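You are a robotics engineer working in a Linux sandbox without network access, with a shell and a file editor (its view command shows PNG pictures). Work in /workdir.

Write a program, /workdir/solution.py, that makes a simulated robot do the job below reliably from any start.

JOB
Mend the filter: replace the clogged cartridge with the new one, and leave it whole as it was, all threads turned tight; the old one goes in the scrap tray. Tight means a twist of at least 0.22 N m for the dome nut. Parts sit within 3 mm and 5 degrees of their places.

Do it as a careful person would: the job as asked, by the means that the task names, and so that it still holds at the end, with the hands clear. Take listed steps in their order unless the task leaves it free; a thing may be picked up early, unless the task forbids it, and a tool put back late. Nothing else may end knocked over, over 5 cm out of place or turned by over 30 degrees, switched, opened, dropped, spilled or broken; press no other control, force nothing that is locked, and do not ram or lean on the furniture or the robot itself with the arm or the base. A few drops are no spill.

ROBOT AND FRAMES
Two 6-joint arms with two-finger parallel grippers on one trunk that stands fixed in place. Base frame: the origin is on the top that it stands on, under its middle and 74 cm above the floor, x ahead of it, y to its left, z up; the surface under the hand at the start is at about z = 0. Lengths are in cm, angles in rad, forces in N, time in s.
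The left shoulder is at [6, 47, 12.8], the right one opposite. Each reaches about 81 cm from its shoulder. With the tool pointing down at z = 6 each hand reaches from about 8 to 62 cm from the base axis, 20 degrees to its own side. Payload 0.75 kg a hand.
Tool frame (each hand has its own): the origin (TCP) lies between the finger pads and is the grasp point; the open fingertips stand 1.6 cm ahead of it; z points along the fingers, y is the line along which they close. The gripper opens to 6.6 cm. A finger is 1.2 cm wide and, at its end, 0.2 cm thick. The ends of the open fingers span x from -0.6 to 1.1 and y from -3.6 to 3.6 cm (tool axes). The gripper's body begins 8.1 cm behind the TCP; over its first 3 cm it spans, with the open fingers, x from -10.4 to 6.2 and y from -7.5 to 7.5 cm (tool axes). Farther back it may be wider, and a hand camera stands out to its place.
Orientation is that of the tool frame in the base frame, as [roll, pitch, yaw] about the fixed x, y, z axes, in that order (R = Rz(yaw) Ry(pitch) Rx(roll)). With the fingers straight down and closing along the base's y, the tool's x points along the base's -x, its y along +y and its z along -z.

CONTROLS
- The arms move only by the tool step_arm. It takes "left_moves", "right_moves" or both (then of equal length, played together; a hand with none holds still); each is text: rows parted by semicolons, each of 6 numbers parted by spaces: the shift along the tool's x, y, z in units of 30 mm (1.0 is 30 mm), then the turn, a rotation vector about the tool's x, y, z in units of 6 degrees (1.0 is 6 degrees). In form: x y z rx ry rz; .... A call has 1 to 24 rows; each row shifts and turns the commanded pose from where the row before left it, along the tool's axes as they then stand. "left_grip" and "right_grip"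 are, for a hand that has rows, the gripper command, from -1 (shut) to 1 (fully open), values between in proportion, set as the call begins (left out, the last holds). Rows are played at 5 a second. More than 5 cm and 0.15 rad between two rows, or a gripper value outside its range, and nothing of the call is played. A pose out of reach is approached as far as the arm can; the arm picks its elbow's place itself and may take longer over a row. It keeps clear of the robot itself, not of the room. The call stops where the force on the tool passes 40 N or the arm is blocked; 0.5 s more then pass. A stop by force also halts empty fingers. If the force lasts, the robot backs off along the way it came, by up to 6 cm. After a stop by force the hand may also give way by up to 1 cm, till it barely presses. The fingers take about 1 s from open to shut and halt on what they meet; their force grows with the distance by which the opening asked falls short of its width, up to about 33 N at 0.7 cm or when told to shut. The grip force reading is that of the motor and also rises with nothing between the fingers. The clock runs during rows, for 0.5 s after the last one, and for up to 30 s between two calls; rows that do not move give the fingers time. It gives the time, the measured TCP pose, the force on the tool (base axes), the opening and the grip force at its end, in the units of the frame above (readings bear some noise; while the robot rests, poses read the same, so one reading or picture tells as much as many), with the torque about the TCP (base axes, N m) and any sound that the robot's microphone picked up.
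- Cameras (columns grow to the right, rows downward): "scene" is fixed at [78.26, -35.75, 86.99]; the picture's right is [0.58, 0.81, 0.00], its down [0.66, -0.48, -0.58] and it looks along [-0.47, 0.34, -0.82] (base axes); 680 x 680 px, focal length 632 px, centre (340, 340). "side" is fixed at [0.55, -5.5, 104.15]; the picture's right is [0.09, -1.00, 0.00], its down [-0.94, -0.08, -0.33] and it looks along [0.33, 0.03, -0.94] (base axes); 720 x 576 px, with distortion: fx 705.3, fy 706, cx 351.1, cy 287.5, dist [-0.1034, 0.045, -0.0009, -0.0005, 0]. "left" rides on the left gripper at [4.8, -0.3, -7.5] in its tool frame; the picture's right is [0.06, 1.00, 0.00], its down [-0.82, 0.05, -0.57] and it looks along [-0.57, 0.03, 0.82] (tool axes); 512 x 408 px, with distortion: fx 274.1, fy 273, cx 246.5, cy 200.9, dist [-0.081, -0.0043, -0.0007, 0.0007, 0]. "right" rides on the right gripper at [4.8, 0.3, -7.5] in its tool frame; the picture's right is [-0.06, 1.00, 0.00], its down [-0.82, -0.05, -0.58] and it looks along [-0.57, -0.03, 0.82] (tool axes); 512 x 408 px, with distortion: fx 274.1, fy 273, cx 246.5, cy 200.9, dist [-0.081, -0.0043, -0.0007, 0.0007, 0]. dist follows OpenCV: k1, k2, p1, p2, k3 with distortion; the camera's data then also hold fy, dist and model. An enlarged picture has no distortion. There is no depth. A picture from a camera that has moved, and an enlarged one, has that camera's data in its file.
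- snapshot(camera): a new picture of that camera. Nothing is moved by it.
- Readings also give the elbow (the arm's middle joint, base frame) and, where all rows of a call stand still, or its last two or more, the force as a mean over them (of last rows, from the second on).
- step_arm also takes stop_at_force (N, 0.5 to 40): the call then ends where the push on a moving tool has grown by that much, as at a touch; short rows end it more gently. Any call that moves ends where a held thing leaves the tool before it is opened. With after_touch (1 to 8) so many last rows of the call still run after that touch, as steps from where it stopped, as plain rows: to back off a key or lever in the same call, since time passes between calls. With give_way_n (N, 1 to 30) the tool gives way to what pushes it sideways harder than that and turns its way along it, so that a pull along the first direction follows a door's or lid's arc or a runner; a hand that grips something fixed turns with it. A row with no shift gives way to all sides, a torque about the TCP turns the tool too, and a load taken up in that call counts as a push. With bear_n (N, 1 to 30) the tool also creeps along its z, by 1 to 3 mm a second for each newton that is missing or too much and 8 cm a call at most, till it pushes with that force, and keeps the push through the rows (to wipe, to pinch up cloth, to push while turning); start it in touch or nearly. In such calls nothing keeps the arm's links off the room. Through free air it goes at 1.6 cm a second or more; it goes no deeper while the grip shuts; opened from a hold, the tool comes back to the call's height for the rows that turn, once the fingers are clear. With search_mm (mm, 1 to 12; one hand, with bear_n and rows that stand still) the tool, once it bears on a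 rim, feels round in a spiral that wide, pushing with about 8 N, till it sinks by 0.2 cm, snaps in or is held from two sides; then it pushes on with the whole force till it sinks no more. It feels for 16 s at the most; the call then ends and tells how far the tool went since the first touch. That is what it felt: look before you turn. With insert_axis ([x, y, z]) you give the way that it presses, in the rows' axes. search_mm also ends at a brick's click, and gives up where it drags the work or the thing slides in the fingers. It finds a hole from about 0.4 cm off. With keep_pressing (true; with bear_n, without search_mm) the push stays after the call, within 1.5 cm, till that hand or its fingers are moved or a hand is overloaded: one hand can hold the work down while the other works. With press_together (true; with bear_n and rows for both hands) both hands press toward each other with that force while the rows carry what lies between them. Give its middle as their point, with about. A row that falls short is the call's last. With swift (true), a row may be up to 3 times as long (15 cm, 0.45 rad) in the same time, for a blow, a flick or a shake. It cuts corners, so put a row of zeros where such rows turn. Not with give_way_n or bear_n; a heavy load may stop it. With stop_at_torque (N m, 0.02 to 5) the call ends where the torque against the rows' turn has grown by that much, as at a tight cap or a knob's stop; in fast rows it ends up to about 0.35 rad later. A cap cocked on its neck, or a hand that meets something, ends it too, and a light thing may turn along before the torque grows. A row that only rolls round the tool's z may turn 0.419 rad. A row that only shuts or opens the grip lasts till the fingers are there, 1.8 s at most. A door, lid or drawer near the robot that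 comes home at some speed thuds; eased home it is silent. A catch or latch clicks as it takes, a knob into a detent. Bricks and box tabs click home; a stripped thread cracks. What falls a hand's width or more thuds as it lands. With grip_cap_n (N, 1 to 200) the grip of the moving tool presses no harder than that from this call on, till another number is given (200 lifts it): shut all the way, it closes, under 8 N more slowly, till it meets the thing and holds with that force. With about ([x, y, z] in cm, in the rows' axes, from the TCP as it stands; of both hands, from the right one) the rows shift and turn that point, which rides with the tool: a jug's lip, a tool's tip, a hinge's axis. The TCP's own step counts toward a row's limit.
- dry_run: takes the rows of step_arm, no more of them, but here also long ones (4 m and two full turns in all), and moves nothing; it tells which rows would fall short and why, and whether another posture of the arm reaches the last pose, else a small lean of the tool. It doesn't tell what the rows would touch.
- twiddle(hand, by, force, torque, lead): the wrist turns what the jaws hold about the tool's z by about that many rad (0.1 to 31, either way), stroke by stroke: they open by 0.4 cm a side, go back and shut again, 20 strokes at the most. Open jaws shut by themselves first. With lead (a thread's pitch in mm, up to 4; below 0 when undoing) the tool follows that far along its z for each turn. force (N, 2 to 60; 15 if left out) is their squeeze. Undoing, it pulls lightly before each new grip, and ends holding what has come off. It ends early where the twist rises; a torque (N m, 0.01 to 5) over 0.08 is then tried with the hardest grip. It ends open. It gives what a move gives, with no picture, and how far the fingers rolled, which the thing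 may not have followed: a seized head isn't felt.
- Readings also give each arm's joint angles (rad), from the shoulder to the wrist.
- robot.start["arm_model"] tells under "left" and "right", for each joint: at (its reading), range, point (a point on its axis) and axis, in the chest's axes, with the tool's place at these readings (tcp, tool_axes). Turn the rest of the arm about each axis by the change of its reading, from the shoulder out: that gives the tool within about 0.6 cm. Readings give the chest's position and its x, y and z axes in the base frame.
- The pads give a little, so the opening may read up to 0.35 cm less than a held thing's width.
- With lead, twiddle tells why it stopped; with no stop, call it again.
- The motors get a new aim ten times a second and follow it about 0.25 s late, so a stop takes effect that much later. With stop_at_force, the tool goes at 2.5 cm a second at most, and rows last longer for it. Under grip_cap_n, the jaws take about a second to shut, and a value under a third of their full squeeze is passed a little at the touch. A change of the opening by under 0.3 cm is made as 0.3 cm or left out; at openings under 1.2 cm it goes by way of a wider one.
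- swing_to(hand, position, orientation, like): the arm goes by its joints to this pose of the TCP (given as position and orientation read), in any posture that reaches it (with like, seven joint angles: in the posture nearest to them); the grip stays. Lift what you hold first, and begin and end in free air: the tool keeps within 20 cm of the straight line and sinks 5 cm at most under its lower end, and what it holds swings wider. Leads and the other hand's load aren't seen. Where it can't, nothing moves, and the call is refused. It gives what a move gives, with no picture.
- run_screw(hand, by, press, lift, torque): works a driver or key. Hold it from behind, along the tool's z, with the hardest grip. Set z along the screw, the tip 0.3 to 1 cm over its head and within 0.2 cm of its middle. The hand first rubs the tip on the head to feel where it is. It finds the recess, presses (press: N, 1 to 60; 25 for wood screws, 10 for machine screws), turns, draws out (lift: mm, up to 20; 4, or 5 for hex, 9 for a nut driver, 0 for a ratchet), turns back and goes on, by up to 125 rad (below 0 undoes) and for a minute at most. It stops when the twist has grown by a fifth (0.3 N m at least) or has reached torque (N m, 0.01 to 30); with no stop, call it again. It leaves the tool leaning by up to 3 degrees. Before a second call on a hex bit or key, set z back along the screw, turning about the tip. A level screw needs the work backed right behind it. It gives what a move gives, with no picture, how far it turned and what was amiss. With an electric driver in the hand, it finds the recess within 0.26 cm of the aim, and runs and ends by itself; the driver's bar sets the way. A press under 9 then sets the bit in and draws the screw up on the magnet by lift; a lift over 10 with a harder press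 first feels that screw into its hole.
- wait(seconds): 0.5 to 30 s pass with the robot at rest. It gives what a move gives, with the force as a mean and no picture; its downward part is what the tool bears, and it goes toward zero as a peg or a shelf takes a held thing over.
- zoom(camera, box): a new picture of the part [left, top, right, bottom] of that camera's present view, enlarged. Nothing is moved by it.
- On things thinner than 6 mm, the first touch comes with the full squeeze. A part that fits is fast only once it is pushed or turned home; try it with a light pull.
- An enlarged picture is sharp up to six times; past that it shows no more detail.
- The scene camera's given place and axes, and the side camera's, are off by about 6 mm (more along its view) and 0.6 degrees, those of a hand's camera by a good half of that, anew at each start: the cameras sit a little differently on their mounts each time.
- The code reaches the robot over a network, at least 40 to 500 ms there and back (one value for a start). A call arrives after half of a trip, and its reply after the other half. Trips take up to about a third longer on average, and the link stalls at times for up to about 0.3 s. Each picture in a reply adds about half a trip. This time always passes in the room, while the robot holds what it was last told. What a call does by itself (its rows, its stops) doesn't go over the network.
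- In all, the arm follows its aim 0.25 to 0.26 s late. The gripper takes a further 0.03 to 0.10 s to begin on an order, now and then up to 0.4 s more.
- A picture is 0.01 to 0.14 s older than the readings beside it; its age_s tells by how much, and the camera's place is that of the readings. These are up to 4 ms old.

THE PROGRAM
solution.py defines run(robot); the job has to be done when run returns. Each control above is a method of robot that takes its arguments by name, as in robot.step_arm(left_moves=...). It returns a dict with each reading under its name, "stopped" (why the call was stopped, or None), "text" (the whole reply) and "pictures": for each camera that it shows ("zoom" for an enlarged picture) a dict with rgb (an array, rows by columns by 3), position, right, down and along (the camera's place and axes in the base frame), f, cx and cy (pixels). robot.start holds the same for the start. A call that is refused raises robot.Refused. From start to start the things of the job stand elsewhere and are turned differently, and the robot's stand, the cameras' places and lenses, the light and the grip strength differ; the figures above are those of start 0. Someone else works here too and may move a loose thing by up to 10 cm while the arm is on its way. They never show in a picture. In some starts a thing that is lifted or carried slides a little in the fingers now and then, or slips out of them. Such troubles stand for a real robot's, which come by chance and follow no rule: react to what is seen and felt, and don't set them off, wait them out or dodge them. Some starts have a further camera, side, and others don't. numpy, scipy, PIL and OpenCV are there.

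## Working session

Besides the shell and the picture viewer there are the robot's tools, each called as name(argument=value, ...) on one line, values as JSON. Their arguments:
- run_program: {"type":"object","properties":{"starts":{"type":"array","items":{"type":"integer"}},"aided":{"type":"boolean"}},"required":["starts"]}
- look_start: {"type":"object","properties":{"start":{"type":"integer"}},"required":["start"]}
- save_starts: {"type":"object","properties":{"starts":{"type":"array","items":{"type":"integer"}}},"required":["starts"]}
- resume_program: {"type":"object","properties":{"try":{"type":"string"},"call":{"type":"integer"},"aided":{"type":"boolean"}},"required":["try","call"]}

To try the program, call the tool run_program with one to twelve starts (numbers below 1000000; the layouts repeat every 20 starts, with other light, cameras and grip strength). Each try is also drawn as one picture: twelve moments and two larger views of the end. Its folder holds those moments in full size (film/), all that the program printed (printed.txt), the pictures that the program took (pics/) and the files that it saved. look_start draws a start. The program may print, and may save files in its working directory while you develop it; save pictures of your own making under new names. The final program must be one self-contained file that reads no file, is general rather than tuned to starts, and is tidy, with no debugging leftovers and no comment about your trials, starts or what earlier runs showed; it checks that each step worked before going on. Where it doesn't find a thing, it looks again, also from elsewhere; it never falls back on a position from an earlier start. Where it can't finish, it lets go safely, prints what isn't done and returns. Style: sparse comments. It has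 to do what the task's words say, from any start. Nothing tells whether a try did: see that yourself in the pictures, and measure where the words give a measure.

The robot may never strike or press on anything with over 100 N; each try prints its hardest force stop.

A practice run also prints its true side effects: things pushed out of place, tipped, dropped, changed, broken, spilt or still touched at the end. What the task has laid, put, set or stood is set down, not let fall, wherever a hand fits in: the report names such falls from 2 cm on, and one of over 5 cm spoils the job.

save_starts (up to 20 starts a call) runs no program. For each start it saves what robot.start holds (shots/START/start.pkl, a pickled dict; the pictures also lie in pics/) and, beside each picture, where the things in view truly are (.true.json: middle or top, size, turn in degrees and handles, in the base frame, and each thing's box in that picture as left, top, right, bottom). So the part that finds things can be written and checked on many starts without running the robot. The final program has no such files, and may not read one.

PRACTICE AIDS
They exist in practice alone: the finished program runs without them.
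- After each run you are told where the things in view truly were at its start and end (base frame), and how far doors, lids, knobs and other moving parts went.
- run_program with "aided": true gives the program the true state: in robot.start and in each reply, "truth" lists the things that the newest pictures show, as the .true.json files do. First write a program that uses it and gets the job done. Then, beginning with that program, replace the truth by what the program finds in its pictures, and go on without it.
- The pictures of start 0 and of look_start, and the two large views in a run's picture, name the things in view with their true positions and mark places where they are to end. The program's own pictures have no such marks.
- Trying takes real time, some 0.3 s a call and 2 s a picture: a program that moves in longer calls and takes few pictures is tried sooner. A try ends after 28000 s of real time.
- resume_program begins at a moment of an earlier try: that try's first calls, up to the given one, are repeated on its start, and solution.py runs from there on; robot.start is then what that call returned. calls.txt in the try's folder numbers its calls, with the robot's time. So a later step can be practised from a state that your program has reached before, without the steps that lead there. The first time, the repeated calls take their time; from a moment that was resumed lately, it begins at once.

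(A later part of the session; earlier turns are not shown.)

```bash
cd /workdir && cat src/2_vis.py; cat dev/hook.py dev/full.py
```

```text
# ---------------------------------------------------------------- shapes

COLOUR = dict(table=(110, 110, 110), plate=(80, 80, 80), label=(195, 190, 182), brass=(140, 105, 45),
              blue=(50, 80, 135), nut=(52, 52, 52), white=(190, 188, 185), tan=(140, 108, 76), paper=(110, 106, 98),
              dirt=(70, 52, 42), bore=(18, 18, 18), steel=(105, 105, 108), red=(140, 40, 35), finger=(36, 36, 36))
MATERIAL = {name: i for i, name in enumerate(COLOUR)}
PALETTE = np.array(list(COLOUR.values()), float)


def segment(a, b, n):
    a, b = np.asarray(a, float), np.asarray(b, float)
    return a + (np.arange(n)[:, None] + 1) / (n + 1) * (b - a), np.tile(unit(b - a), (n, 1))


def circle(r, z, n):
    a = np.arange(n) * 2 * np.pi / n
    return np.c_[r * np.cos(a), r * np.sin(a), np.full(n, z)], np.c_[-np.sin(a), np.cos(a), np.zeros(n)]


class Tube:
    """Tube along z; rough is how far its outline may stray, None if it only hides things."""
    clear = False

    def __init__(self, r, z0, z1, material, rough=0.01, bore=0.0, lining='bore', frame=np.eye(4)):
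        self.r, self.z0, self.z1, self.rough, self.bore, self.frame = r, z0, z1, rough, bore, frame
        self.material, self.lining = MATERIAL[material], MATERIAL[lining]

    def hit(self, eye, d):
        eye, d = apply(self.frame, eye), d @ self.frame[:3, :3].T
        a, b = d[:, 0] ** 2 + d[:, 1] ** 2 + 1e-12, d[:, :2] @ eye[:2]

        def span(r):
            root = b * b - a * (eye[:2] @ eye[:2] - r * r)
            half = np.where(root > 0, np.sqrt(abs(root)) / a, -1e6)
            return -b / a - half, -b / a + half
        ends = (np.array([[self.z0], [self.z1]]) - eye[2]) / (d[:, 2] + 1e-12)
        near, far = span(self.r)
        near, far = np.maximum(near, ends.min(0)), np.minimum(far, ends.max(0))
        enter, leave = span(self.bore)
        inside = (enter < near) & (near < leave)
        t = np.where(inside, leave, near)
        return np.where((t < far) & (t > 0), t, np.inf), np.where(inside, self.lining, self.material)

    def edges(self, eye):
        out = [circle(r, z, 97 if r > 1 else 41) for r in (self.r, self.bore) if r for z in (self.z0, self.z1)]
        return out + self.flanks(eye)

    def flanks(self, eye):
        if norm(eye[:2]) < 1.02 * self.r:
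            return []
        feet = [self.r * heading(bearing(eye) + s * np.arccos(self.r / norm(eye[:2]))) for s in (-1, 1)]
        return [segment(p + self.z0 * UP, p + self.z1 * UP, int(2 + 2.5 * (self.z1 - self.z0))) for p in feet]


class Band(Tube):
    """Tube that shows its colour only when seen from the side."""

    def hit(self, eye, d):
        t, material = super().hit(eye, d)
        return np.where((eye[:2] + np.minimum(t, 1e3)[:, None] * d[:, :2]) @ eye[:2] > 2 * self.r ** 2, t, np.inf), material


class Rim:
    """Round edge of something clear, which hides nothing and shows well only from above."""
    clear = True

    def __init__(self, r, z, rough):
        self.r, self.z, self.rough = r, z, rough

    def edges(self, eye):
        return [circle(self.r, self.z, 97 if self.r > 1 else 41)] if norm(eye[:2]) < eye[2] / 3 else []


class Hull:
    """Convex solid; pairs are the corners between which its telling edges run."""
    clear = False

    def __init__(self, corners, pairs, material, rough=0.01):
        self.corners, self.pairs, self.material, self.rough = np.array(corners), pairs, MATERIAL[material], rough
        self.planes = ConvexHull(self.corners).equations

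    def hit(self, eye, d):
        rate = d @ self.planes[:, :3].T + 1e-12
        t = -(self.planes[:, :3] @ eye + self.planes[:, 3]) / rate
        near, far = np.where(rate < 0, t, -np.inf).max(1), np.where(rate > 0, t, np.inf).min(1)
        return np.where((near < far) & (near > 0), near, np.inf), np.full(len(d), self.material)

    def edges(self, eye):
        return [segment(a, b, int(7 + 1.6 * norm(b - a))) for a, b in self.corners[np.array(self.pairs)]]


def slab(xs, ys, zs, material, rough=0.01):
    return Hull([[x, y, z] for x in xs for y in ys for z in zs], ((1, 3), (3, 7), (7, 5), (5, 1)), material, rough)


def head_shape(z=0.0, play=0.0):
    barb = pose(rot([0, np.pi / 2, 0])) @ pose(p=-2.4 * UP)
    return [slab((-8.52, 8.52), (-6, 6), (0, 0.75), 'plate', 0.08),
            slab((-4.04, 4.04), (-5.67, -3.83), (0.8099, 0.81), 'label'),
            Tube(3.37, 0.9, 4.03, 'brass', 0.04), Tube(2.45, 3.9, 4.8, 'brass', None),
            Tube(1.3, -4.9, 4.9, 'brass', None, frame=barb), Tube(0.9, -7.9, 7.9, 'brass', None, frame=barb)]


def cartridge_shape(cap, pleats):
    return lambda z=0.0, play=0.0: [Tube(1.89, z, z + 0.6, cap, 0.01 + play, 0.6),
                                    Tube(1.83, z + 0.6, z + 7.4, pleats, 0.06 + play, 0.6),
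                                    Tube(1.89, z + 7.4, z + 8, cap, 0.01 + 2 * play, 0.6)]


def disc_shape(z=0.0, play=0.0):
    return [Tube(2.335, z, z + 1.2, 'blue', 0.01 + 0.5 * play, 0.38)]


def dome_shape(z=0.0, play=0.0):
    rims = [Rim(2.8, z + 10.3, 0.02), Rim(2.4, z + 10.7, 0.03), Rim(2.5, z + 10.1, 0.03), Rim(0.49, z + 10.1, 0.04)]
    return [Band(2.85, z, z + 0.95, 'blue', 0.03 + play, 2.8, 'blue')] + ([] if play else rims)


def nut_shape(z=0.0, play=0.0):
    return [Tube(1.65, z + 0.4, z + 1.5, 'nut', 0.05, 0.31), Tube(0.32, z, z + 0.41, 'bore', None)]


def tray_shape(z=0.0, play=0.0):
    wall = np.array([[x, y, h] for x in (6.4, 6.75) for y in (-6.5, 6.5) for h in (0.2, 3.4)])
    walls = [Hull(wall @ rot(k * np.pi / 2 * UP), ((4, 6), (5, 7)), 'red', 0.25) for k in range(4)]
    return walls + [slab((-6.5, 6.5), (-6.5, 6.5), (0.2, 0.39), 'red', None)]


def fingers_shape(opening):
    corners = np.array([[1.33, 1.7, -1.5], [0.8, 0.165, 1.6], [0.8, -0.01, 1.6], [-0.21, -0.01, 1.6],
                        [-1.33, 0.3, -1.5], [1.33, 0.3, -1.5], [-1.33, 1.7, -1.5], [-0.21, 0.165, 1.6]])
    return [Hull((corners + [0, opening / 2, 0]) * [1, s, 1], ((0, 1), (2, 3), (3, 4)), 'finger') for s in (-1, 1)]


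FINGER_BOUNDS = np.array([[x, y, z] for z, xs, ys in ((1.75, (-0.35, 0.95), (-0.12, 0.3)),
                                                      (-7.0, (-3.4, 2.2), (0.3, 4.2))) for x in xs for y in ys])
ROD = [Tube(0.3, 4.8, 10, 'brass', None), Tube(0.3, 10, 15.45, 'steel', 0.02)]
ROD_TOP, ROD_STEP = 15.9, 14.55


# ---------------------------------------------------------------- finding shapes in pictures

CELL = 0.25
GRID = np.stack(np.meshgrid(np.arange(-5, 70, CELL), np.arange(-62, 62, CELL), 0.0, indexing='ij'), -1)[:, :, 0]


class View:
    """A picture with its pinhole model; mask marks what the fingers hide."""

    def __init__(self, picture):
        rgb, self.f, self.c = picture['rgb'], picture['f'], np.array([picture['cx'], picture['cy']]) - 0.5
        self.size = np.array(rgb.shape[1::-1])
        self.img, self.blurs = cv2.GaussianBlur(rgb.astype(np.float32), (0, 0), 0.9), {}
        self.mask = np.zeros(rgb.shape[:2], np.uint8)
        axes = np.c_[picture['right'], picture['down'], picture['along']]
        self.place = pose(Rotation.from_matrix(axes).as_matrix(), picture['position'])

    def blurred(self, width):
        if width not in self.blurs:
            self.blurs[width] = cv2.GaussianBlur(self.img, (0, 0), width)
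        return self.blurs[width]

    def pixel(self, X):
        return X[..., :2] / np.maximum(X[..., 2:], 0.5) * self.f + self.c

    def ray(self, u):
        return np.concatenate([(u - self.c) / self.f, np.ones(u.shape[:-1] + (1,))], -1)

    def hide(self, X):
        cv2.fillConvexPoly(self.mask, cv2.convexHull(self.pixel(X).astype(np.int32)), 1)

    def shows(self, u):
        k = np.clip(u, 0, self.size - 1).astype(int)
        return np.all((u > 4) & (u < self.size - 5), -1) & (self.mask[k[..., 1], k[..., 0]] == 0)


def sample(img, u):
    u = u.astype(np.float32)
    return cv2.remap(img, u[..., 0], u[..., 1], cv2.INTER_LINEAR, borderMode=cv2.BORDER_REPLICATE)


def cast(view, scene, u):
    """Depth, material and solid first met behind each pixel; scene lists (solids, pose in the camera)."""
    d = view.ray(u)
    depth, material, who = np.full(len(u), 1e3), np.zeros(len(u), int), np.zeros(len(u), np.int64)
    for solids, T in scene:
        eye, local = inv(T)[:3, 3], d @ T[:3, :3]
        for s in solids:
            if not s.clear:
                t, m = s.hit(eye, local)
                k = t < depth
                depth[k], material[k], who[k] = t[k], m[k], id(s)
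    return depth, material, who


class Outline:
    """Visible edge points of a body, each with the colour step to be expected across it."""

    def __init__(self, view, solids, T, others):
        eye = inv(T)[:3, 3]
        parts = [(X, D, np.full(len(X), i)) for i, s in enumerate(solids) if s.rough for X, D in s.edges(eye)]
        X, D, owner = (np.concatenate(k) for k in zip(*parts))
        P = apply(T, X)
        u = view.pixel(P)
        along = unit(view.pixel(apply(T, X + 0.01 * D)) - u)
        n = np.c_[along[:, 1], -along[:, 0]]
        ok = view.shows(u) & (P[:, 2] > 2)
        X, owner, z, u, n = X[ok], owner[ok], P[ok, 2], u[ok], n[ok]
        probes = np.concatenate([u + k * n for k in (-0.05, 0.05, -2.5, 2.5, -9, 9)])
        depth, material, who = (a.reshape(6, -1) for a in cast(view, [(solids, T), *others], probes))
        ok = ((who[:2] == np.array([id(s) for s in solids])[owner]) & (abs(depth[:2] - z) < 0.3)).any(0)
        ok &= material[0] != material[1]
        clear = np.array([s.clear for s in solids])[owner]
        ok |= clear & (material[0] == material[1])
        ok &= (depth[:2].min(0) > z - 0.3) & (material[:2] == material[2:4]).all(0)
        ok &= (material[:2] == MATERIAL['label']).any(0) | (material[4:] != MATERIAL['label']).all(0)
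        a, b = PALETTE[material[0, ok]], PALETTE[material[1, ok]]
        grey_a, grey_b = a.mean(1, keepdims=True), b.mean(1, keepdims=True)
        hue = (a - grey_a) - (b - grey_b)
        tinted = norm(hue)[:, None] > 30
        shade = np.sign(grey_a - grey_b) * (abs(np.log(grey_a / grey_b)) > 0.5)
        self.step = tinted * unit(hue) * 1.2 + shade * np.where(tinted, 0.06, 1 / 3)
        self.either = np.select([clear[ok], tinted[:, 0], shade[:, 0] != 0], [1.5, 0, 0.35], 0.6)
        self.X, self.n, self.u, self.owner = X[ok], n[ok], u[ok], owner[ok]
        rough = np.array([s.rough or 0 for s in solids])[self.owner]
        rough[(material[:2, ok] == MATERIAL['nut']).any(0) & (material[:2, ok] == MATERIAL['bore']).any(0)] = 0.01
        self.sigma = np.hypot(0.5, rough * view.f / z[ok])
        self.crowd = np.bincount(self.owner, minlength=1)[self.owner]
        self.weight = np.where(self.step.any(1), 1, 0.5) / np.sqrt(self.crowd + 20)

    def response(self, g):
        """Strength of colour gradients g (points, trials, rgb) as evidence of each point's edge."""
        return np.maximum(np.einsum('nkc,nc->nk', g, self.step), self.either[:, None] * abs(g.mean(2)))

    def match(self, view, reach):
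        """Offset in pixels from each point to the best edge across it, and that edge's strength."""
        k = np.arange(-reach - 2, reach + 3)
        along = np.c_[-self.n[:, 1], self.n[:, 0]]
        grid = self.u[:, None] + k[:, None] * self.n[:, None]
        profile = sum(sample(view.img, grid + o * along[:, None]) for o in (-1.5, 0, 1.5)) / 3
        s = self.response((profile[:, :-2] - profile[:, 2:]) / 2)
        peaks = s[:, 1:-1] * ((s[:, 1:-1] >= s[:, :-2]) & (s[:, 1:-1] > s[:, 2:]))
        i, r = np.argmax(np.sqrt(np.maximum(peaks, 0)) * (1 - 0.45 * abs(k[2:-2]) / reach), 1), np.arange(len(s))
        a, b, c = s[r, i], s[r, i + 1], s[r, i + 2]
        return k[i + 2] + np.clip(0.5 * (a - c) / (a - 2 * b + c - 1e-9), -1, 1), peaks[r, i]

    def jacobian(self, view, T):
        P = apply(T, self.X)
        J = np.zeros((len(P), 2, 3))
        J[:, 0, 0], J[:, 1, 1], J[:, :, 2] = 1, 1, -P[:, :2] / P[:, 2:]
        J = J * (view.f / P[:, 2:])[:, :, None] @ T[:3, :3]
        return np.concatenate([J, np.cross(self.X[:, None], J)], 2)


def rough_pose(view, solids, guess, cov, others, rng):
    """Random search within cov for the pose whose outline lies best on the picture's edges."""
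    T, prior, wide = guess, np.linalg.inv(cov), cov * 1.5
    for _ in range(7):
        line = Outline(view, solids, T, others)
        if len(line.X) < 12:
            break
        J = line.jacobian(view, T)
        scatter = np.sqrt((J @ wide * J).sum() / len(J) / 2)
        if scatter < 2.5:
            break
        blur = int(np.clip(round(scatter / 3), 1, 8))
        img = view.blurred(blur)
        x = rng.standard_normal((700, 6)) @ np.linalg.cholesky(wide).T
        x[0] = 0
        u, gap = line.u[:, None] + (J @ x.T).transpose(0, 2, 1), blur * line.n[:, None]
        s = np.tanh(line.response(sample(img, u - gap) - sample(img, u + gap)) / 14)
        far = x + twist(guess, T)
        best = x[np.argsort(0.002 * (far @ prior * far).sum(1) - line.weight @ s / line.weight.sum())[:12]]
        apart = np.sqrt(((J @ (best - best[0]).T) ** 2).mean((0, 1)))
        T = twisted(T, best[apart < 3 * blur][:4].mean(0))
        seen = np.einsum('nia,ni->na', J, line.n)
        wide = np.linalg.inv(np.linalg.inv(wide) + seen.T @ seen / len(J) / (1.1 * blur) ** 2)
    return T


class Fit:
    """Pose T of a body in the camera, its information, and the share of the outline that bears it out."""

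    def __init__(self, view, solids, T, guess, cov, others, reaches=(12, 9, 7, 5, 4, 3)):
        prior = np.linalg.inv(cov)
        self.T, self.share, self.score, self.count, self.line = T, 0.0, -1.0, 0, None
        for reach in reaches:
            line = Outline(view, solids, T, others)
            if len(line.X) < 12:
                return
            off, strength = line.match(view, int(reach + line.sigma.max()))
            J = np.einsum('nia,ni->na', line.jacobian(view, T), line.n)
            sigma = np.hypot(line.sigma, 0.4 * (reach - 3))
            trust = np.clip((strength - 0.6) / 2.5, 0, 1) / sigma ** 2 / (1 + line.crowd / 12)
            x, x0 = np.zeros(6), twist(guess, T)
            for _ in range(5):
                w = trust * np.maximum(1 - ((off - J @ x) / (0.8 + 3 * sigma)) ** 2, 0) ** 2
                self.info = J.T * w @ J
                x = np.linalg.solve(self.info + prior, J.T @ (w * off) - prior @ x0)
            T = twisted(T, x)
        self.good = (abs(off - J @ x) < 0.6 + 1.6 * line.sigma) & (strength > 1.0)
        self.T, self.line, self.share, self.count = T, line, self.good.mean(), int(self.good.sum())
        self.score = line.weight @ (self.good * np.tanh(strength / 3)) / (line.weight.sum() + 2)
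        self.score -= 0.002 * (x + x0) @ prior @ (x + x0)


def best_fit(view, solids, guess, cov, others=(), hunches=()):
    rng = np.random.default_rng(0)
    starts = [guess, *hunches] + [rough_pose(view, solids, guess, cov, others, rng) for _ in range(3)]
    starts += [rough_pose(view, solids, T, cov / 9, others, rng) for T in hunches]
    return max((Fit(view, solids, T, guess, cov, others) for T in starts), key=lambda fit: fit.score)


def slips(T, hold):
    """Poses in the hand camera that a load takes by sliding down or by swivelling between the pads."""
    pinch = pose(p=apply(T, hold * UP))
    return ([T @ pose(p=-slide * UP) for slide in np.arange(0.6, 3.1, 0.6)]
            + [pinch @ pose(rot([turn, 0, 0])) @ inv(pinch) @ T for turn in (-0.6, -0.3, 0.3, 0.6)])


def with_foot(view, top, guess, cov, others):
    """Refit the dome with its foot as seen through its top, trying all tilts since like edges lie close by."""
    solids, rng = dome_shape() + [Rim(2.5, 0, 0.02), Rim(2.8, 0, 0.02)], np.random.default_rng(0)
    starts = [guess] + [rough_pose(view, solids, top.T, spread(0.002, [lean, lean, 0.001], 10.3), others, rng)
                        for lean in (0.015, 0.02, 0.03)]
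    return max((Fit(view, solids, T, guess, cov, others, (4, 3, 3)) for T in starts), key=lambda fit: fit.score)


def spread(shift, turn, at=0.0):
    """Covariance of a pose that is unsure by shift and turn about the height at on its axis."""
    A = np.eye(6)
    A[0, 4], A[1, 3] = -at, at
    return A @ np.diag(np.r_[np.ones(3) * shift, np.ones(3) * turn] ** 2) @ A.T


def from_above(view, eye, img, z):
    """img as it lies on the level z, over GRID, and which cells of it the view shows."""
    P = apply(inv(eye), GRID + z * UP)
    u = view.pixel(P)
    return sample(img, u), view.shows(u) & (P[..., 2] > 2)


def tones(view, eye, z):
    """Log colour on the level z, relative to that of the table."""
    img, shown = from_above(view, eye, np.log(view.img + 8), z)
    middle = shown & (abs(GRID[..., 0] - 30) < 25) & (abs(GRID[..., 1]) < 40)
    return img - (np.median(img[middle], 0) if middle.any() else 0), shown


class Patch:
    """Level patch of one colour, for a first find: a bar of those half sizes, or a disc if it has no length."""

    def __init__(self, colour, z, width, length=0.0, hole=0.0, aside=0.0):
        self.tone = np.log(np.add(COLOUR[colour], 8) / np.add(COLOUR['table'], 8))
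        self.z, self.width, self.length, self.hole, self.aside = z, width, length, hole, aside

    def scores(self, view, eye, yaws):
        (img, shown), tone = tones(view, eye, self.z), self.tone
        if np.ptp(tone) > 0.3:
            img, tone = img - img.mean(2, keepdims=True), tone - tone.mean()
        amount = img @ unit(tone)
        likeness = np.clip((amount - norm(img - amount[..., None] * unit(tone))) / norm(tone) / 0.6, 0, 1)
        likeness = np.where(shown, likeness - 0.3, 0).astype(np.float32)
        return np.array([cv2.filter2D(likeness, -1, self.kernel(yaw)) for yaw in yaws[:None if self.length else 1]])

    def kernel(self, yaw):
        n = int((np.hypot(self.length, self.width + abs(self.aside)) + 1.5) / CELL)
        x, y = np.mgrid[-n:n + 1, -n:n + 1] * CELL
        a, b = x * np.cos(yaw) + y * np.sin(yaw), y * np.cos(yaw) - x * np.sin(yaw) - self.aside
        beyond = np.maximum(abs(a) - self.length, abs(b) - self.width) if self.length else np.hypot(a, b) - self.width
        core = np.hypot(a, b) < self.hole
        inside, around = (beyond < 0) & ~core, (beyond > 0.2) & (beyond < 1.2)
        outside = around / around.sum() + core / (2 * core.sum() + 1e-9)
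        return (inside / inside.sum() - outside / outside.sum()).astype(np.float32)


def likely_places(view, eye, patches):
    """The three poses on the table at which the patches stand out best."""
    yaws = np.arange(24) * np.pi / 12
    scores = np.exp(sum(np.log(np.maximum(patch.scores(view, eye, yaws), 0.02)) for patch in patches) / len(patches))
    score, best = scores.max(0), scores.argmax(0)
    peaks = np.argwhere((score == cv2.dilate(score, np.ones((17, 17)))) & (score > 0.13))
    peaks = sorted(map(tuple, peaks), key=lambda k: -score[k])[:3]
    return [pose(rot(yaws[best[k]] * UP), GRID[k]) for k in peaks]


def bare_table(view, eye):
    """The cells of GRID that lie within a wide, plain stretch of the table."""
    img, shown = tones(view, eye, 0)
    grey = img.mean(2).astype(np.float32)
    plain = cv2.morphologyEx(cv2.blur(grey, (2, 2)), cv2.MORPH_GRADIENT, np.ones((3, 3))) < 0.15
    plain &= shown & (norm(img - grey[..., None]) < 0.15) & (abs(grey) < 0.8)
    wide = cv2.getStructuringElement(cv2.MORPH_ELLIPSE, (27, 27))
    _, piece = cv2.connectedComponents(cv2.morphologyEx(plain.astype(np.uint8), cv2.MORPH_OPEN, wide, borderValue=0))
    return (piece > 0) & (np.bincount(piece.ravel())[piece] * CELL ** 2 > 350)


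import pickle, time, os
np.set_printoptions(precision=2, suppress=True, linewidth=200)
MOVES = []; VIEWS = []; FITS = []; TRUTH = {}
_picture = Camera.picture
def picture(self, points):
    zoom = self.robot.zoom; got = {}
    class R:
        def zoom(s, **kw):
            got.update(zoom(**kw)); return got
    real, self.robot = self.robot, R()
    try: v = _picture(self, points)
    finally: self.robot = real
    v.index = len(VIEWS); v.cam = self.name
    TRUTH.clear(); TRUTH.update({t['name']: t for t in got.get('truth') or []})
    VIEWS.append(dict(cam=self.name, pic=dict(got['pictures']['zoom'], rgb=cv2.imencode('.png', got['pictures']['zoom']['rgb'])[1]), eye=self.eye(), truth=dict(TRUTH), mask=cv2.imencode('.png', v.mask)[1]))
    return v
Camera.picture = picture
_best_fit = best_fit
_with_foot = with_foot
def with_foot(view, top, guess, cov, others):
    FITS.pop(); return note(view, guess, cov, _with_foot(view, top, guess, cov, others))
def best_fit(view, solids, guess, cov, *a):
    return note(view, guess, cov, _best_fit(view, solids, guess, cov, *a))
def note(view, guess, cov, f):
    FITS.append(dict(view=view.index, guess=guess, cov=cov, T=f.T, share=f.share, count=f.count, name='fingers',
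                     u=view.pixel(apply(f.T, f.line.X)) if f.line else np.zeros((0, 2)), good=f.good if f.line else []))
    return f
_measure = Job.measure
def measure(self, camera, view, thing, *a, **k):
    before = thing.pose(); rel = inv(camera.eye()) @ before
    ok = _measure(self, camera, view, thing, *a, **k); f = FITS[-1]; f['name'] = thing.name; f['ok'] = ok
    f['state'] = {t.name: (getattr(t.base, 'name', None), inv(camera.eye()) @ t.pose()) for t in self.things if t.place is not None and (t.base is not self.head or self.head.place is not None)}
    t = TRUTH.get({'dome': 'filter dome'}.get(thing.name, thing.name)); P = thing.pose()
    top = thing.height * UP; jump = P[:3, :3] @ (apply(inv(rel) @ inv(camera.eye()) @ P, top) - top)
    print('  t%.0f v%d f%d %s %s %s %.2f/%d jump %s at %s tilt %.1f' % (self.readings['t'], view.index, len(FITS) - 1, camera.name, thing.name, 'ok' if ok else 'NO', f['share'], f['count'], jump, thing.at(thing.height / 2), np.degrees(np.arccos(min(1, P[2, 2])))),
          ('true %s %s %s' % (t['centre'], t['tilt'], t['yaw'])) if t else '', thing.local()[:3, 3] if thing.base else '')
    return ok
Job.measure = measure
_settle = Arm.settle
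def settle(self, T, *a, **k):
    t = self.readings['t']; n = CALLS[0]; _settle(self, T, *a, **k); G = self.model(self.solve(T))
    print('  settle', self.name, T[:3, 3], 'calls', CALLS[0] - n, 'err', self.pose()[:3, 3] - G[:3, 3], 'deg', np.degrees(twist(G, self.pose())[3:]).round(1), 'F', self.read('ft_force').round(0))
Arm.settle = settle
CALLS = [0]; _send = Arm.send
def send(self, *a, **k):
    CALLS[0] += 1; r = _send(self, *a, **k)
    MOVES.append(dict(arm=self.name, t=self.readings['t'], rows=len(a[0]), sent=self.sent.copy(), goal=self.goal.copy(), q=self.joints(), trim=self.trim.copy(), err=self.pose()[:3, 3] - self.model(self.goal)[:3, 3], F=self.read('ft_force'), M=self.read('ft_torque'), op=self.read('opening')))
    if r: print('  STOPPED', r, '|', self.readings['text'][:300].replace('\n', ' '))
    if self.readings.get('sound'): print('  SOUND', self.readings.pop('sound'))
    return r
Arm.send = send
_forget = Arm.check_aim
def check_aim(self):
    s = self.sent; off = twist(forward(self.name, self.joints()), forward(self.name, s - self.SAG)); _forget(self)
    if self.sent is not s: print('  ANCHOR', self.name, off[:3], off[3:] * 1000)
Arm.check_aim = check_aim
def dump():
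    pickle.dump(dict(views=VIEWS, fits=FITS, moves=MOVES), open('data.pkl', 'wb'))
class Counting:
    def __init__(s, robot, n=0): s.robot, s.n, s.start, s.Refused = robot, n, robot.start, robot.Refused
    def __getattr__(s, name):
        def call(**kw):
            s.n += 1; return getattr(s.robot, name)(**kw)
        return call
def checkpoint(j, name):
    def key(k): return k.name if isinstance(k, Thing) else (k[0].name, k[1])
    st = dict(n=j.left.robot.n, x=j.known.x, P=j.known.P, slots={key(k): v for k, v in j.known.slots.items()}, bare=j.bare,
              things={t.name: (getattr(t.base, 'name', None), t.place) for t in j.things}, start=START[0],
              arms={a.name: (a.goal, a.trim, a.sent) for a in j.arms}, readings={k: v for k, v in j.readings.items() if k != 'pictures'})
    pickle.dump(st, open(name + '.pkl', 'wb')); print('CHECKPOINT', name, 'call', st['n'], 't', j.readings['t'])
START = [None]
def begin(robot, path=None):
    r = Counting(robot)
    if not path:
        START[0] = dict(robot.start); return Job(r)
    st = pickle.load(open('/workdir/runs/' + path + '.pkl', 'rb')); START[0] = r.start = st['start']; r.n = st['n']; j = Job(r)
    by = {o.name: o for o in j.things + j.arms + j.fixed}
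    j.known.x, j.known.P, j.bare = st['x'], st['P'], st['bare']
    j.known.slots = {(by[k] if isinstance(k, str) else (by[k[0]], k[1])): v for k, v in st['slots'].items()}
    for t in j.things: t.base, t.place = by.get(st['things'][t.name][0]), st['things'][t.name][1]
    for a in j.arms: 
        v = st['arms'][a.name]
        a.goal, a.trim, a.sent = v if len(v) == 3 else (v[0], np.zeros(6), v[3])
    j.readings.update(st['readings'])
    return j


_lower = Job.lower
def lower(self, arm, part, *a):
    n = len(FITS); _lower(self, arm, part, *a); print('   lower', part.name, np.array(a), 'tries', len({f['view'] for f in FITS[n:] if f['name'] == part.name and VIEWS[f['view']]['cam'] == arm.name}), part.at() - self.head.at(), arm.read('ft_force'))
Job.lower = lower
_step = Job.step
def step(self, part, action, done):
    print('STEP', action.__name__, part.name, 't', self.readings['t'], 'call', self.left.robot.n)
    checkpoint(self, action.__name__ + '_' + part.name.split()[0 if 'cart' in part.name else -1])
    _step(self, part, action, done)
    t = TRUTH.get({'dome': 'filter dome'}.get(part.name, part.name)); h = TRUTH.get('filter head')
    print('DONE', action.__name__, part.name, 'local', part.local()[:3, 3], 'true rel', np.subtract(t['centre'], h['centre']) if t and h else '')
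Job.step = step
_firm = Job.firm_up
def firm_up(self, arm, enough):
    r = _firm(self, arm, enough); print('  FIRM', enough, '%.2f' % r, 'by %.3f' % (arm.goal[5] + STROKE), 'lag %.3f' % (arm.sent[5] - arm.joints()[5]), arm.read('opening')); return r
Job.firm_up = firm_up
_stroke = Job.stroke
def stroke(self, arm, roll, force, **k):
    r = _stroke(self, arm, roll, force, **k); t = TRUTH.get('dome nut')
    print('  STROKE', r, force, 'to %.2f' % arm.goal[5], 'count %.2f' % self.nut.place[2, 3], 'before', (t['foot_top_z'], t['yaw']) if t else '', 'M %.2f' % (arm.read('ft_torque') @ arm.read_pose()[:3, 2]), 'op', arm.read('opening')); return r
Job.stroke = stroke
_Job = Job
def run(robot):
    j = begin(robot)
    try:
        try:
            j.mend(); print('The filter is mended.')
        except Setback as why:
            print(f'Given up: {why}. Not done: ' + ', '.join(step[0] for step in j.todo) + '.')
        j.let_go()
    finally:
        dump(); print('\n' * 2400); print('END t', j.readings['t'], 'left', [s[0] for s in j.todo])
```

```bash
cd /workdir && grep -n "STEP\|DONE\|Setback\|dome " runs/024_start76/printed.txt | sed -n '1,200p' | awk 'length>0' | grep -n -A60 "STEP fit dome t" | cut -c1-220 | head -80
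```

```text
21:149:STEP fit dome t 514.0 call 292
22-150:CHECKPOINT fit_dome call 292 t 514.0
23-151:  t525 v77 f73 right dome ok 1.00/332 jump [-0.05  0.02 -0.03] at [ 15.09 -15.88   5.34] tilt 0.0 true [15.2, -15.8, 5.4] 0 -43.0 
24-154:  t527 v78 f74 right dome ok 1.00/332 jump [ 0.02 -0.02 -0.01] at [ 15.1  -15.88   5.34] tilt 0.0 true [15.2, -15.8, 5.4] 0 -43.0 
25-157:  t533 v79 f75 right dome ok 0.97/259 jump [ 0.03  0.   -0.01] at [ 15.1  -15.88   5.34] tilt 0.0 true [15.2, -15.8, 5.4] 0 -43.0 
26-159:  t538 v80 f76 right dome ok 0.95/426 jump [-0.   -0.04 -0.02] at [ 15.12 -16.04   7.31] tilt 0.6 true [15.2, -15.9, 7.3] 0 -44.0 [-3.14  0.05  7.15]
27-160:  t545 v81 f77 right dome ok 0.96/383 jump [0. 0. 0.] at [30.24 -4.59 23.46] tilt 0.8 true [30.5, -4.7, 23.5] 1 -61.0 [-3.14  0.05  7.15]
28-162:  t552 v83 f79 right dome ok 0.86/337 jump [-0.  0. -0.] at [36.9   0.38 19.53] tilt 0.6 true [37.2, 0.3, 19.6] 1 -61.0 [-3.15  0.05  7.15]
29-165:  t565 v85 f81 right dome ok 0.88/355 jump [0. 0. 0.] at [36.63  0.18 20.65] tilt 0.1 true [36.8, 0.0, 20.7] 0 -61.0 [-3.15  0.05  7.14]
30-168:   lower dome [14.] tries 2 [-0.01  0.11 13.  ] [3.  6.2 4.6]
31-170:  t579 v87 f83 right dome ok 0.93/214 jump [-0.  0.  0.] at [36.91  0.55 11.03] tilt 0.3 true [37.1, 0.5, 11.1] 0 -60.0 [-3.15  0.05  7.14]
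32-173:   lower dome [4.8] tries 1 [0.26 0.13 4.34] [-0.8 -0.4  4.8]
33-175:  t595 v90 f86 right dome ok 0.91/236 jump [0.16 0.12 0.3 ] at [36.96  0.48  9.64] tilt 0.5 true [37.2, 0.4, 9.8] 1 -61.0 [-0.07  0.07  4.3 ]
34-177:  t600 v91 f88 left dome ok 0.85/68 jump [ 0.   -0.    0.03] at [36.92  0.41  9.67] tilt 1.5 true [37.2, 0.4, 9.8] 1 -61.0 [0.09 0.   4.33]
35-186:  t625 v95 f92 right dome ok 0.89/351 jump [-0.08 -0.17 -0.01] at [36.71  0.41 22.13] tilt 0.3 true [37.0, 0.3, 22.2] 0 -61.0 [-2.99 -0.    7.12]
36-187:  t630 v96 f93 right dome ok 0.95/382 jump [-0.  0. -0.] at [30.33 -4.23 23.54] tilt 0.4 true [30.6, -4.3, 23.6] 0 -61.0 [-2.99 -0.    7.12]
37-189:  t636 v98 f95 right dome ok 0.86/349 jump [-0.  0.  0.] at [36.8   0.46 19.54] tilt 0.6 true [37.1, 0.4, 19.6] 0 -61.0 [-2.99  0.    7.12]
38-192:   lower dome [14.] tries 1 [-0.14  0.07 12.71] [ 7.1 14.8  2.9]
39-194:  t658 v100 f97 right dome ok 0.93/217 jump [-0.  0.  0.] at [36.89  0.53 10.83] tilt 0.1 true [37.1, 0.5, 10.9] 0 -61.0 [-2.99  0.    7.12]
40-197:   lower dome [4.8] tries 1 [0.19 0.08 4.33] [-0.5  1.5  8.1]
41-199:  t669 v103 f100 right dome ok 0.93/239 jump [0.16 0.1  0.3 ] at [36.96  0.46  9.64] tilt 0.5 true [37.2, 0.3, 9.8] 1 -61.0 [-0.06  0.07  4.29]
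42-201:  t673 v104 f102 left dome ok 0.97/78 jump [ 0.   -0.    0.03] at [36.92  0.39  9.66] tilt 1.4 true [37.2, 0.3, 9.8] 1 -61.0 [0.1  0.   4.32]
43-210:  t699 v108 f106 right dome ok 0.88/359 jump [-0.04 -0.14 -0.02] at [36.83  0.49 22.34] tilt 0.4 true [37.1, 0.4, 22.4] 0 -61.0 [-2.91  0.01  7.  ]
44-211:  t703 v109 f107 right dome ok 0.96/397 jump [ 0. -0.  0.] at [30.39 -4.37 23.55] tilt 0.6 true [30.7, -4.5, 23.6] 0 -62.0 [-2.9   0.01  7.01]
45-213:  t710 v111 f109 right dome ok 0.88/345 jump [ 0.  0. -0.] at [36.9   0.46 19.6 ] tilt 0.7 true [37.2, 0.3, 19.7] 1 -61.0 [-2.9   0.    7.01]
46-216:   lower dome [14.] tries 1 [-0.04  0.06 12.86] [ 7.8 14.3  2.8]
47-218:  t729 v113 f111 right dome ok 0.95/226 jump [-0.  0.  0.] at [36.81  0.45 10.87] tilt 0.0 true [37.0, 0.4, 11.0] 0 -61.0 [-2.9   0.    7.01]
48-221:   lower dome [4.8] tries 1 [0.21 0.08 4.35] [0.  3.1 5.2]
49-223:  t740 v116 f114 right dome ok 0.93/236 jump [0.18 0.09 0.3 ] at [36.98  0.45  9.64] tilt 0.5 true [37.2, 0.3, 9.8] 1 -61.0 [-0.06  0.08  4.29]
50-225:  t745 v117 f116 left dome ok 0.81/65 jump [0.   0.   0.02] at [36.94  0.4   9.66] tilt 1.4 true [37.2, 0.3, 9.8] 1 -61.0 [0.08 0.   4.31]
51-234:  t775 v121 f120 right dome ok 0.85/351 jump [-0.03 -0.11  0.06] at [36.83  0.57 22.5 ] tilt 0.4 true [37.1, 0.5, 22.6] 0 -62.0 [-2.87  0.02  7.04]
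52-235:  t779 v122 f121 right dome ok 0.94/396 jump [0. 0. 0.] at [30.41 -4.37 23.55] tilt 0.4 true [30.7, -4.5, 23.6] 0 -62.0 [-2.87  0.03  7.04]
53-237:  t786 v124 f123 right dome ok 0.87/350 jump [-0.  0. -0.] at [36.85  0.47 19.55] tilt 0.9 true [37.1, 0.4, 19.6] 1 -62.0 [-2.87  0.02  7.04]
54-240:   lower dome [14.] tries 1 [ 0.1   0.09 13.29] [ 6.7 11.8  3.3]
55-242:  t804 v126 f125 right dome ok 0.93/223 jump [-0.  0.  0.] at [36.93  0.37 10.89] tilt 0.1 true [37.2, 0.3, 11.0] 0 -62.0 [-2.87  0.02  7.04]
56-245:   lower dome [4.8] tries 1 [0.12 0.06 3.99] [-2.3 -4.6  1.5]
57-247:  t818 v129 f128 right dome ok 0.89/247 jump [ 0.01  0.04 -0.1 ] at [36.86  0.42  9.25] tilt 0.3 true [37.1, 0.4, 9.4] 0 -62.0 [-0.02  0.    3.91]
58-249:  t822 v130 f130 left dome ok 0.77/36 jump [ 0.   -0.    0.04] at [36.87  0.35  9.3 ] tilt 1.0 true [37.1, 0.4, 9.4] 0 -62.0 [0.1  0.05 3.95]
59-250:DONE fit dome local [0.1  0.05 3.95] true rel [0.  0.1 1.4]
60-251:STEP fit dome nut t 822.2 call 480
61-253:  t832 v131 f131 right dome nut ok 0.91/133 jump [-0.02  0.02  0.  ] at [23.19 -9.77  0.75] tilt 0.0 true [23.3, -9.7, 0.8] 0 63.0 
62-256:  t835 v132 f132 right dome nut ok 0.93/137 jump [0.   0.01 0.01] at [23.19 -9.76  0.75] tilt 0.0 true [23.3, -9.7, 0.8] 0 63.0 
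63-259:  t841 v133 f133 right dome nut ok 0.93/138 jump [ 0.04 -0.01  0.  ] at [23.2  -9.77  0.75] tilt 0.0 true [23.3, -9.7, 0.8] 0 63.0 
64-261:  t846 v134 f134 right dome nut ok 1.00/109 jump [-0.06  0.01  0.05] at [23.06 -9.99  2.43] tilt 0.8 true [23.1, -10.0, 2.4] 1 63.0 [-0.1   0.02  1.99]
65-262:  t852 v135 f135 right dome nut ok 1.00/107 jump [0.   0.   0.01] at [36.94  0.58 20.46] tilt 4.5 true [37.2, 0.4, 20.4] 5 55.0 [-0.1   0.02  1.98]
66-264:  t857 v137 f137 right dome nut ok 1.00/109 jump [0. 0. 0.] at [37.01  0.34 17.22] tilt 0.3 true [37.2, 0.3, 17.1] 1 55.0 [-0.1   0.02  1.98]
67-267:   lower dome nut [15.95] tries 1 [-0.01 -0.05 15.37] [0.3 0.4 1.2]
68-269:  t880 v140 f140 right dome nut ok 0.99/139 jump [0.02 0.02 0.07] at [36.85  0.41 16.02] tilt 0.2 true [37.1, 0.3, 16.0] 0 87.0 [-0.02  0.01 15.27]
69-271:  t884 v141 f142 left dome nut ok 0.91/133 jump [-0.01 -0.02 -0.06] at [36.84  0.4  15.96] tilt 0.2 true [37.1, 0.3, 16.0] 0 87.0 [ 0.    0.01 15.21]
70-272:DONE fit dome nut local [ 0.    0.01 15.21] true rel [0. 0. 8.]
71-273:STEP tighten dome nut t 883.7 call 519
72-304:  t1032 v152 f153 left dome nut ok 0.95/138 jump [ 0.   -0.01  0.01] at [36.83  0.4  15.44] tilt 0.1 true [37.1, 0.3, 15.4] 0 36.0 [ 0.01  0.   14.7 ]
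73-305:DONE tighten dome nut local [ 0.    0.   14.69] true rel [0.  0.  7.4]
```

```bash
cd /workdir && grep -h "lower dome \[4.8\]\|DONE fit dome local" runs/02[2-4]_*/printed.txt | cut -c1-150
```

```text
DONE fit dome local [0.04 0.06 3.96] true rel [0.  0.  1.4]
DONE fit dome local [0.01 0.01 3.98] true rel [0.  0.  1.4]
DONE fit dome local [0.14 0.09 3.97] true rel [0.1 0.  1.4]
DONE fit dome local [0.11 0.05 3.97] true rel [0.  0.1 1.4]
DONE fit dome local [0.08 0.04 3.98] true rel [-0.1  0.1  1.4]
DONE fit dome local [0.12 0.07 3.95] true rel [0.  0.1 1.4]
DONE fit dome local [-0.02  0.01  3.95] true rel [0.1 0.  1.4]
DONE fit dome local [0.04 0.07 3.98] true rel [0.  0.1 1.4]
DONE fit dome local [0.08 0.08 3.92] true rel [0.  0.1 1.4]
DONE fit dome local [0.14 0.04 3.96] true rel [-0.1  0.   1.4]
DONE fit dome local [0.06 0.   3.96] true rel [0.  0.  1.4]
   lower dome [4.8] tries 1 [0.01 0.05 3.93] [1.4 1.3 0. ]
DONE fit dome local [0.12 0.02 3.94] true rel [0.  0.1 1.4]
   lower dome [4.8] tries 1 [0.2  0.06 3.97] [2.2 5.5 5.3]
DONE fit dome local [0.17 0.02 3.99] true rel [ 0.  -0.1  1.4]
   lower dome [4.8] tries 1 [0.26 0.13 4.34] [-0.8 -0.4  4.8]
   lower dome [4.8] tries 1 [0.19 0.08 4.33] [-0.5  1.5  8.1]
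   lower dome [4.8] tries 1 [0.21 0.08 4.35] [0.  3.1 5.2]
   lower dome [4.8] tries 1 [0.12 0.06 3.99] [-2.3 -4.6  1.5]
DONE fit dome local [0.1  0.05 3.95] true rel [0.  0.1 1.4]
   lower dome [4.8] tries 1 [0.19 0.11 3.97] [-1.5 -3.1  0.8]
DONE fit dome local [0.13 0.08 3.95] true rel [0.  0.  1.4]
   lower dome [4.8] tries 1 [0.13 0.   3.96] [-0.6 -1.1  1.8]
DONE fit dome local [0.07 0.11 3.99] true rel [0.1 0.  1.4]
   lower dome [4.8] tries 1 [-0.02  0.08  3.92] [1.  0.6 2.2]
DONE fit dome local [0.01 0.05 3.95] true rel [0.  0.1 1.4]
   lower dome [4.8] tries 1 [0.09 0.17 3.97] [0.8 5.3 3.6]
DONE fit dome local [0.06 0.04 3.97] true rel [0.  0.  1.4]
   lower dome [4.8] tries 1 [-0.   -0.    3.95] [ 1.9 -4.8  7.8]
DONE fit dome local [-0.07  0.05  3.97] true rel [ 0.1 -0.1  1.4]
   lower dome [4.8] tries 1 [ 0.06 -0.07  3.94] [-1.6 -0.5  3.1]
DONE fit dome local [-0.17  0.03  3.97] true rel [0.1 0.  1.4]
   lower dome [4.8] tries 1 [-0.02  0.14  3.9 ] [-1.6 -1.9 -0.6]
DONE fit dome local [0.08 0.09 3.92] true rel [0.  0.  1.4]
   lower dome [4.8] tries 1 [0.07 0.03 3.93] [1.7 7.5 3.8]
DONE fit dome local [0.13 0.08 3.92] true rel [0.  0.  1.4]
   lower dome [4.8] tries 1 [0.13 0.03 4.  ] [ 2.4  2.9 -1.2]
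DONE fit dome local [ 0.   -0.03  3.95] true rel [0.  0.  1.4]
```

```bash
cd /workdir && grep -h "filter head\|STEP\|Setback" runs/024_start41/printed.txt | cut -c1-170 | awk '{ if ($1=="STEP" || $1=="Setback:") print; else { n=index($0,"true"); print $1,$2,$4, substr($0,n) } }' | uniq -f3 | head -70; ls runs/024_start41 | head -30
```

```text
t24 v2 left true [31.5, -1.8, 8.0] 0 -94.0 
STEP park dome nut t 46.9 call 21
t64 v11 right true [31.5, -1.8, 8.0] 0 -94.0 
STEP park dome t 205.7 call 88
t213 v25 right true [31.5, -1.8, 8.0] 0 -94.0 
STEP park pressure disc t 256.0 call 110
t263 v31 right true [31.5, -1.8, 8.0] 0 -94.0 
STEP scrap clogged cartridge t 307.2 call 135
t316 v37 right true [31.5, -1.8, 8.0] 0 -94.0 
STEP fit new cartridge t 362.9 call 162
t401 v50 left true [31.5, -1.8, 8.0] 0 -94.0 
STEP fit pressure disc t 455.1 call 211
t496 v65 right true [31.5, -1.8, 8.0] 0 -94.0 
STEP fit dome t 540.7 call 255
t578 v78 right true [31.5, -1.8, 8.0] 0 -94.0 
STEP fit dome nut t 622.3 call 296
t660 v91 right true [31.5, -1.8, 8.0] 0 -94.0 
STEP tighten dome nut t 692.2 call 332
t714 v97 right true [31.5, -1.8, 8.0] 0 -94.0 
t748 v100 right true [31.6, -1.9, 8.0] 0 -94.0 
t767 v101 right true [31.7, -2.0, 8.0] 0 -95.0 
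t786 v102 right true [32.2, -2.6, 8.0] 0 -100.0 
t806 v103 right true [32.4, -2.8, 8.0] 0 -102.0 
calls.txt
data.pkl
film
film.png
fit_disc.pkl
fit_dome.pkl
fit_new.pkl
fit_nut.pkl
park_disc.pkl
park_dome.pkl
park_nut.pkl
pics
printed.txt
scrap_clogged.pkl
solution.py
tighten_nut.pkl
```

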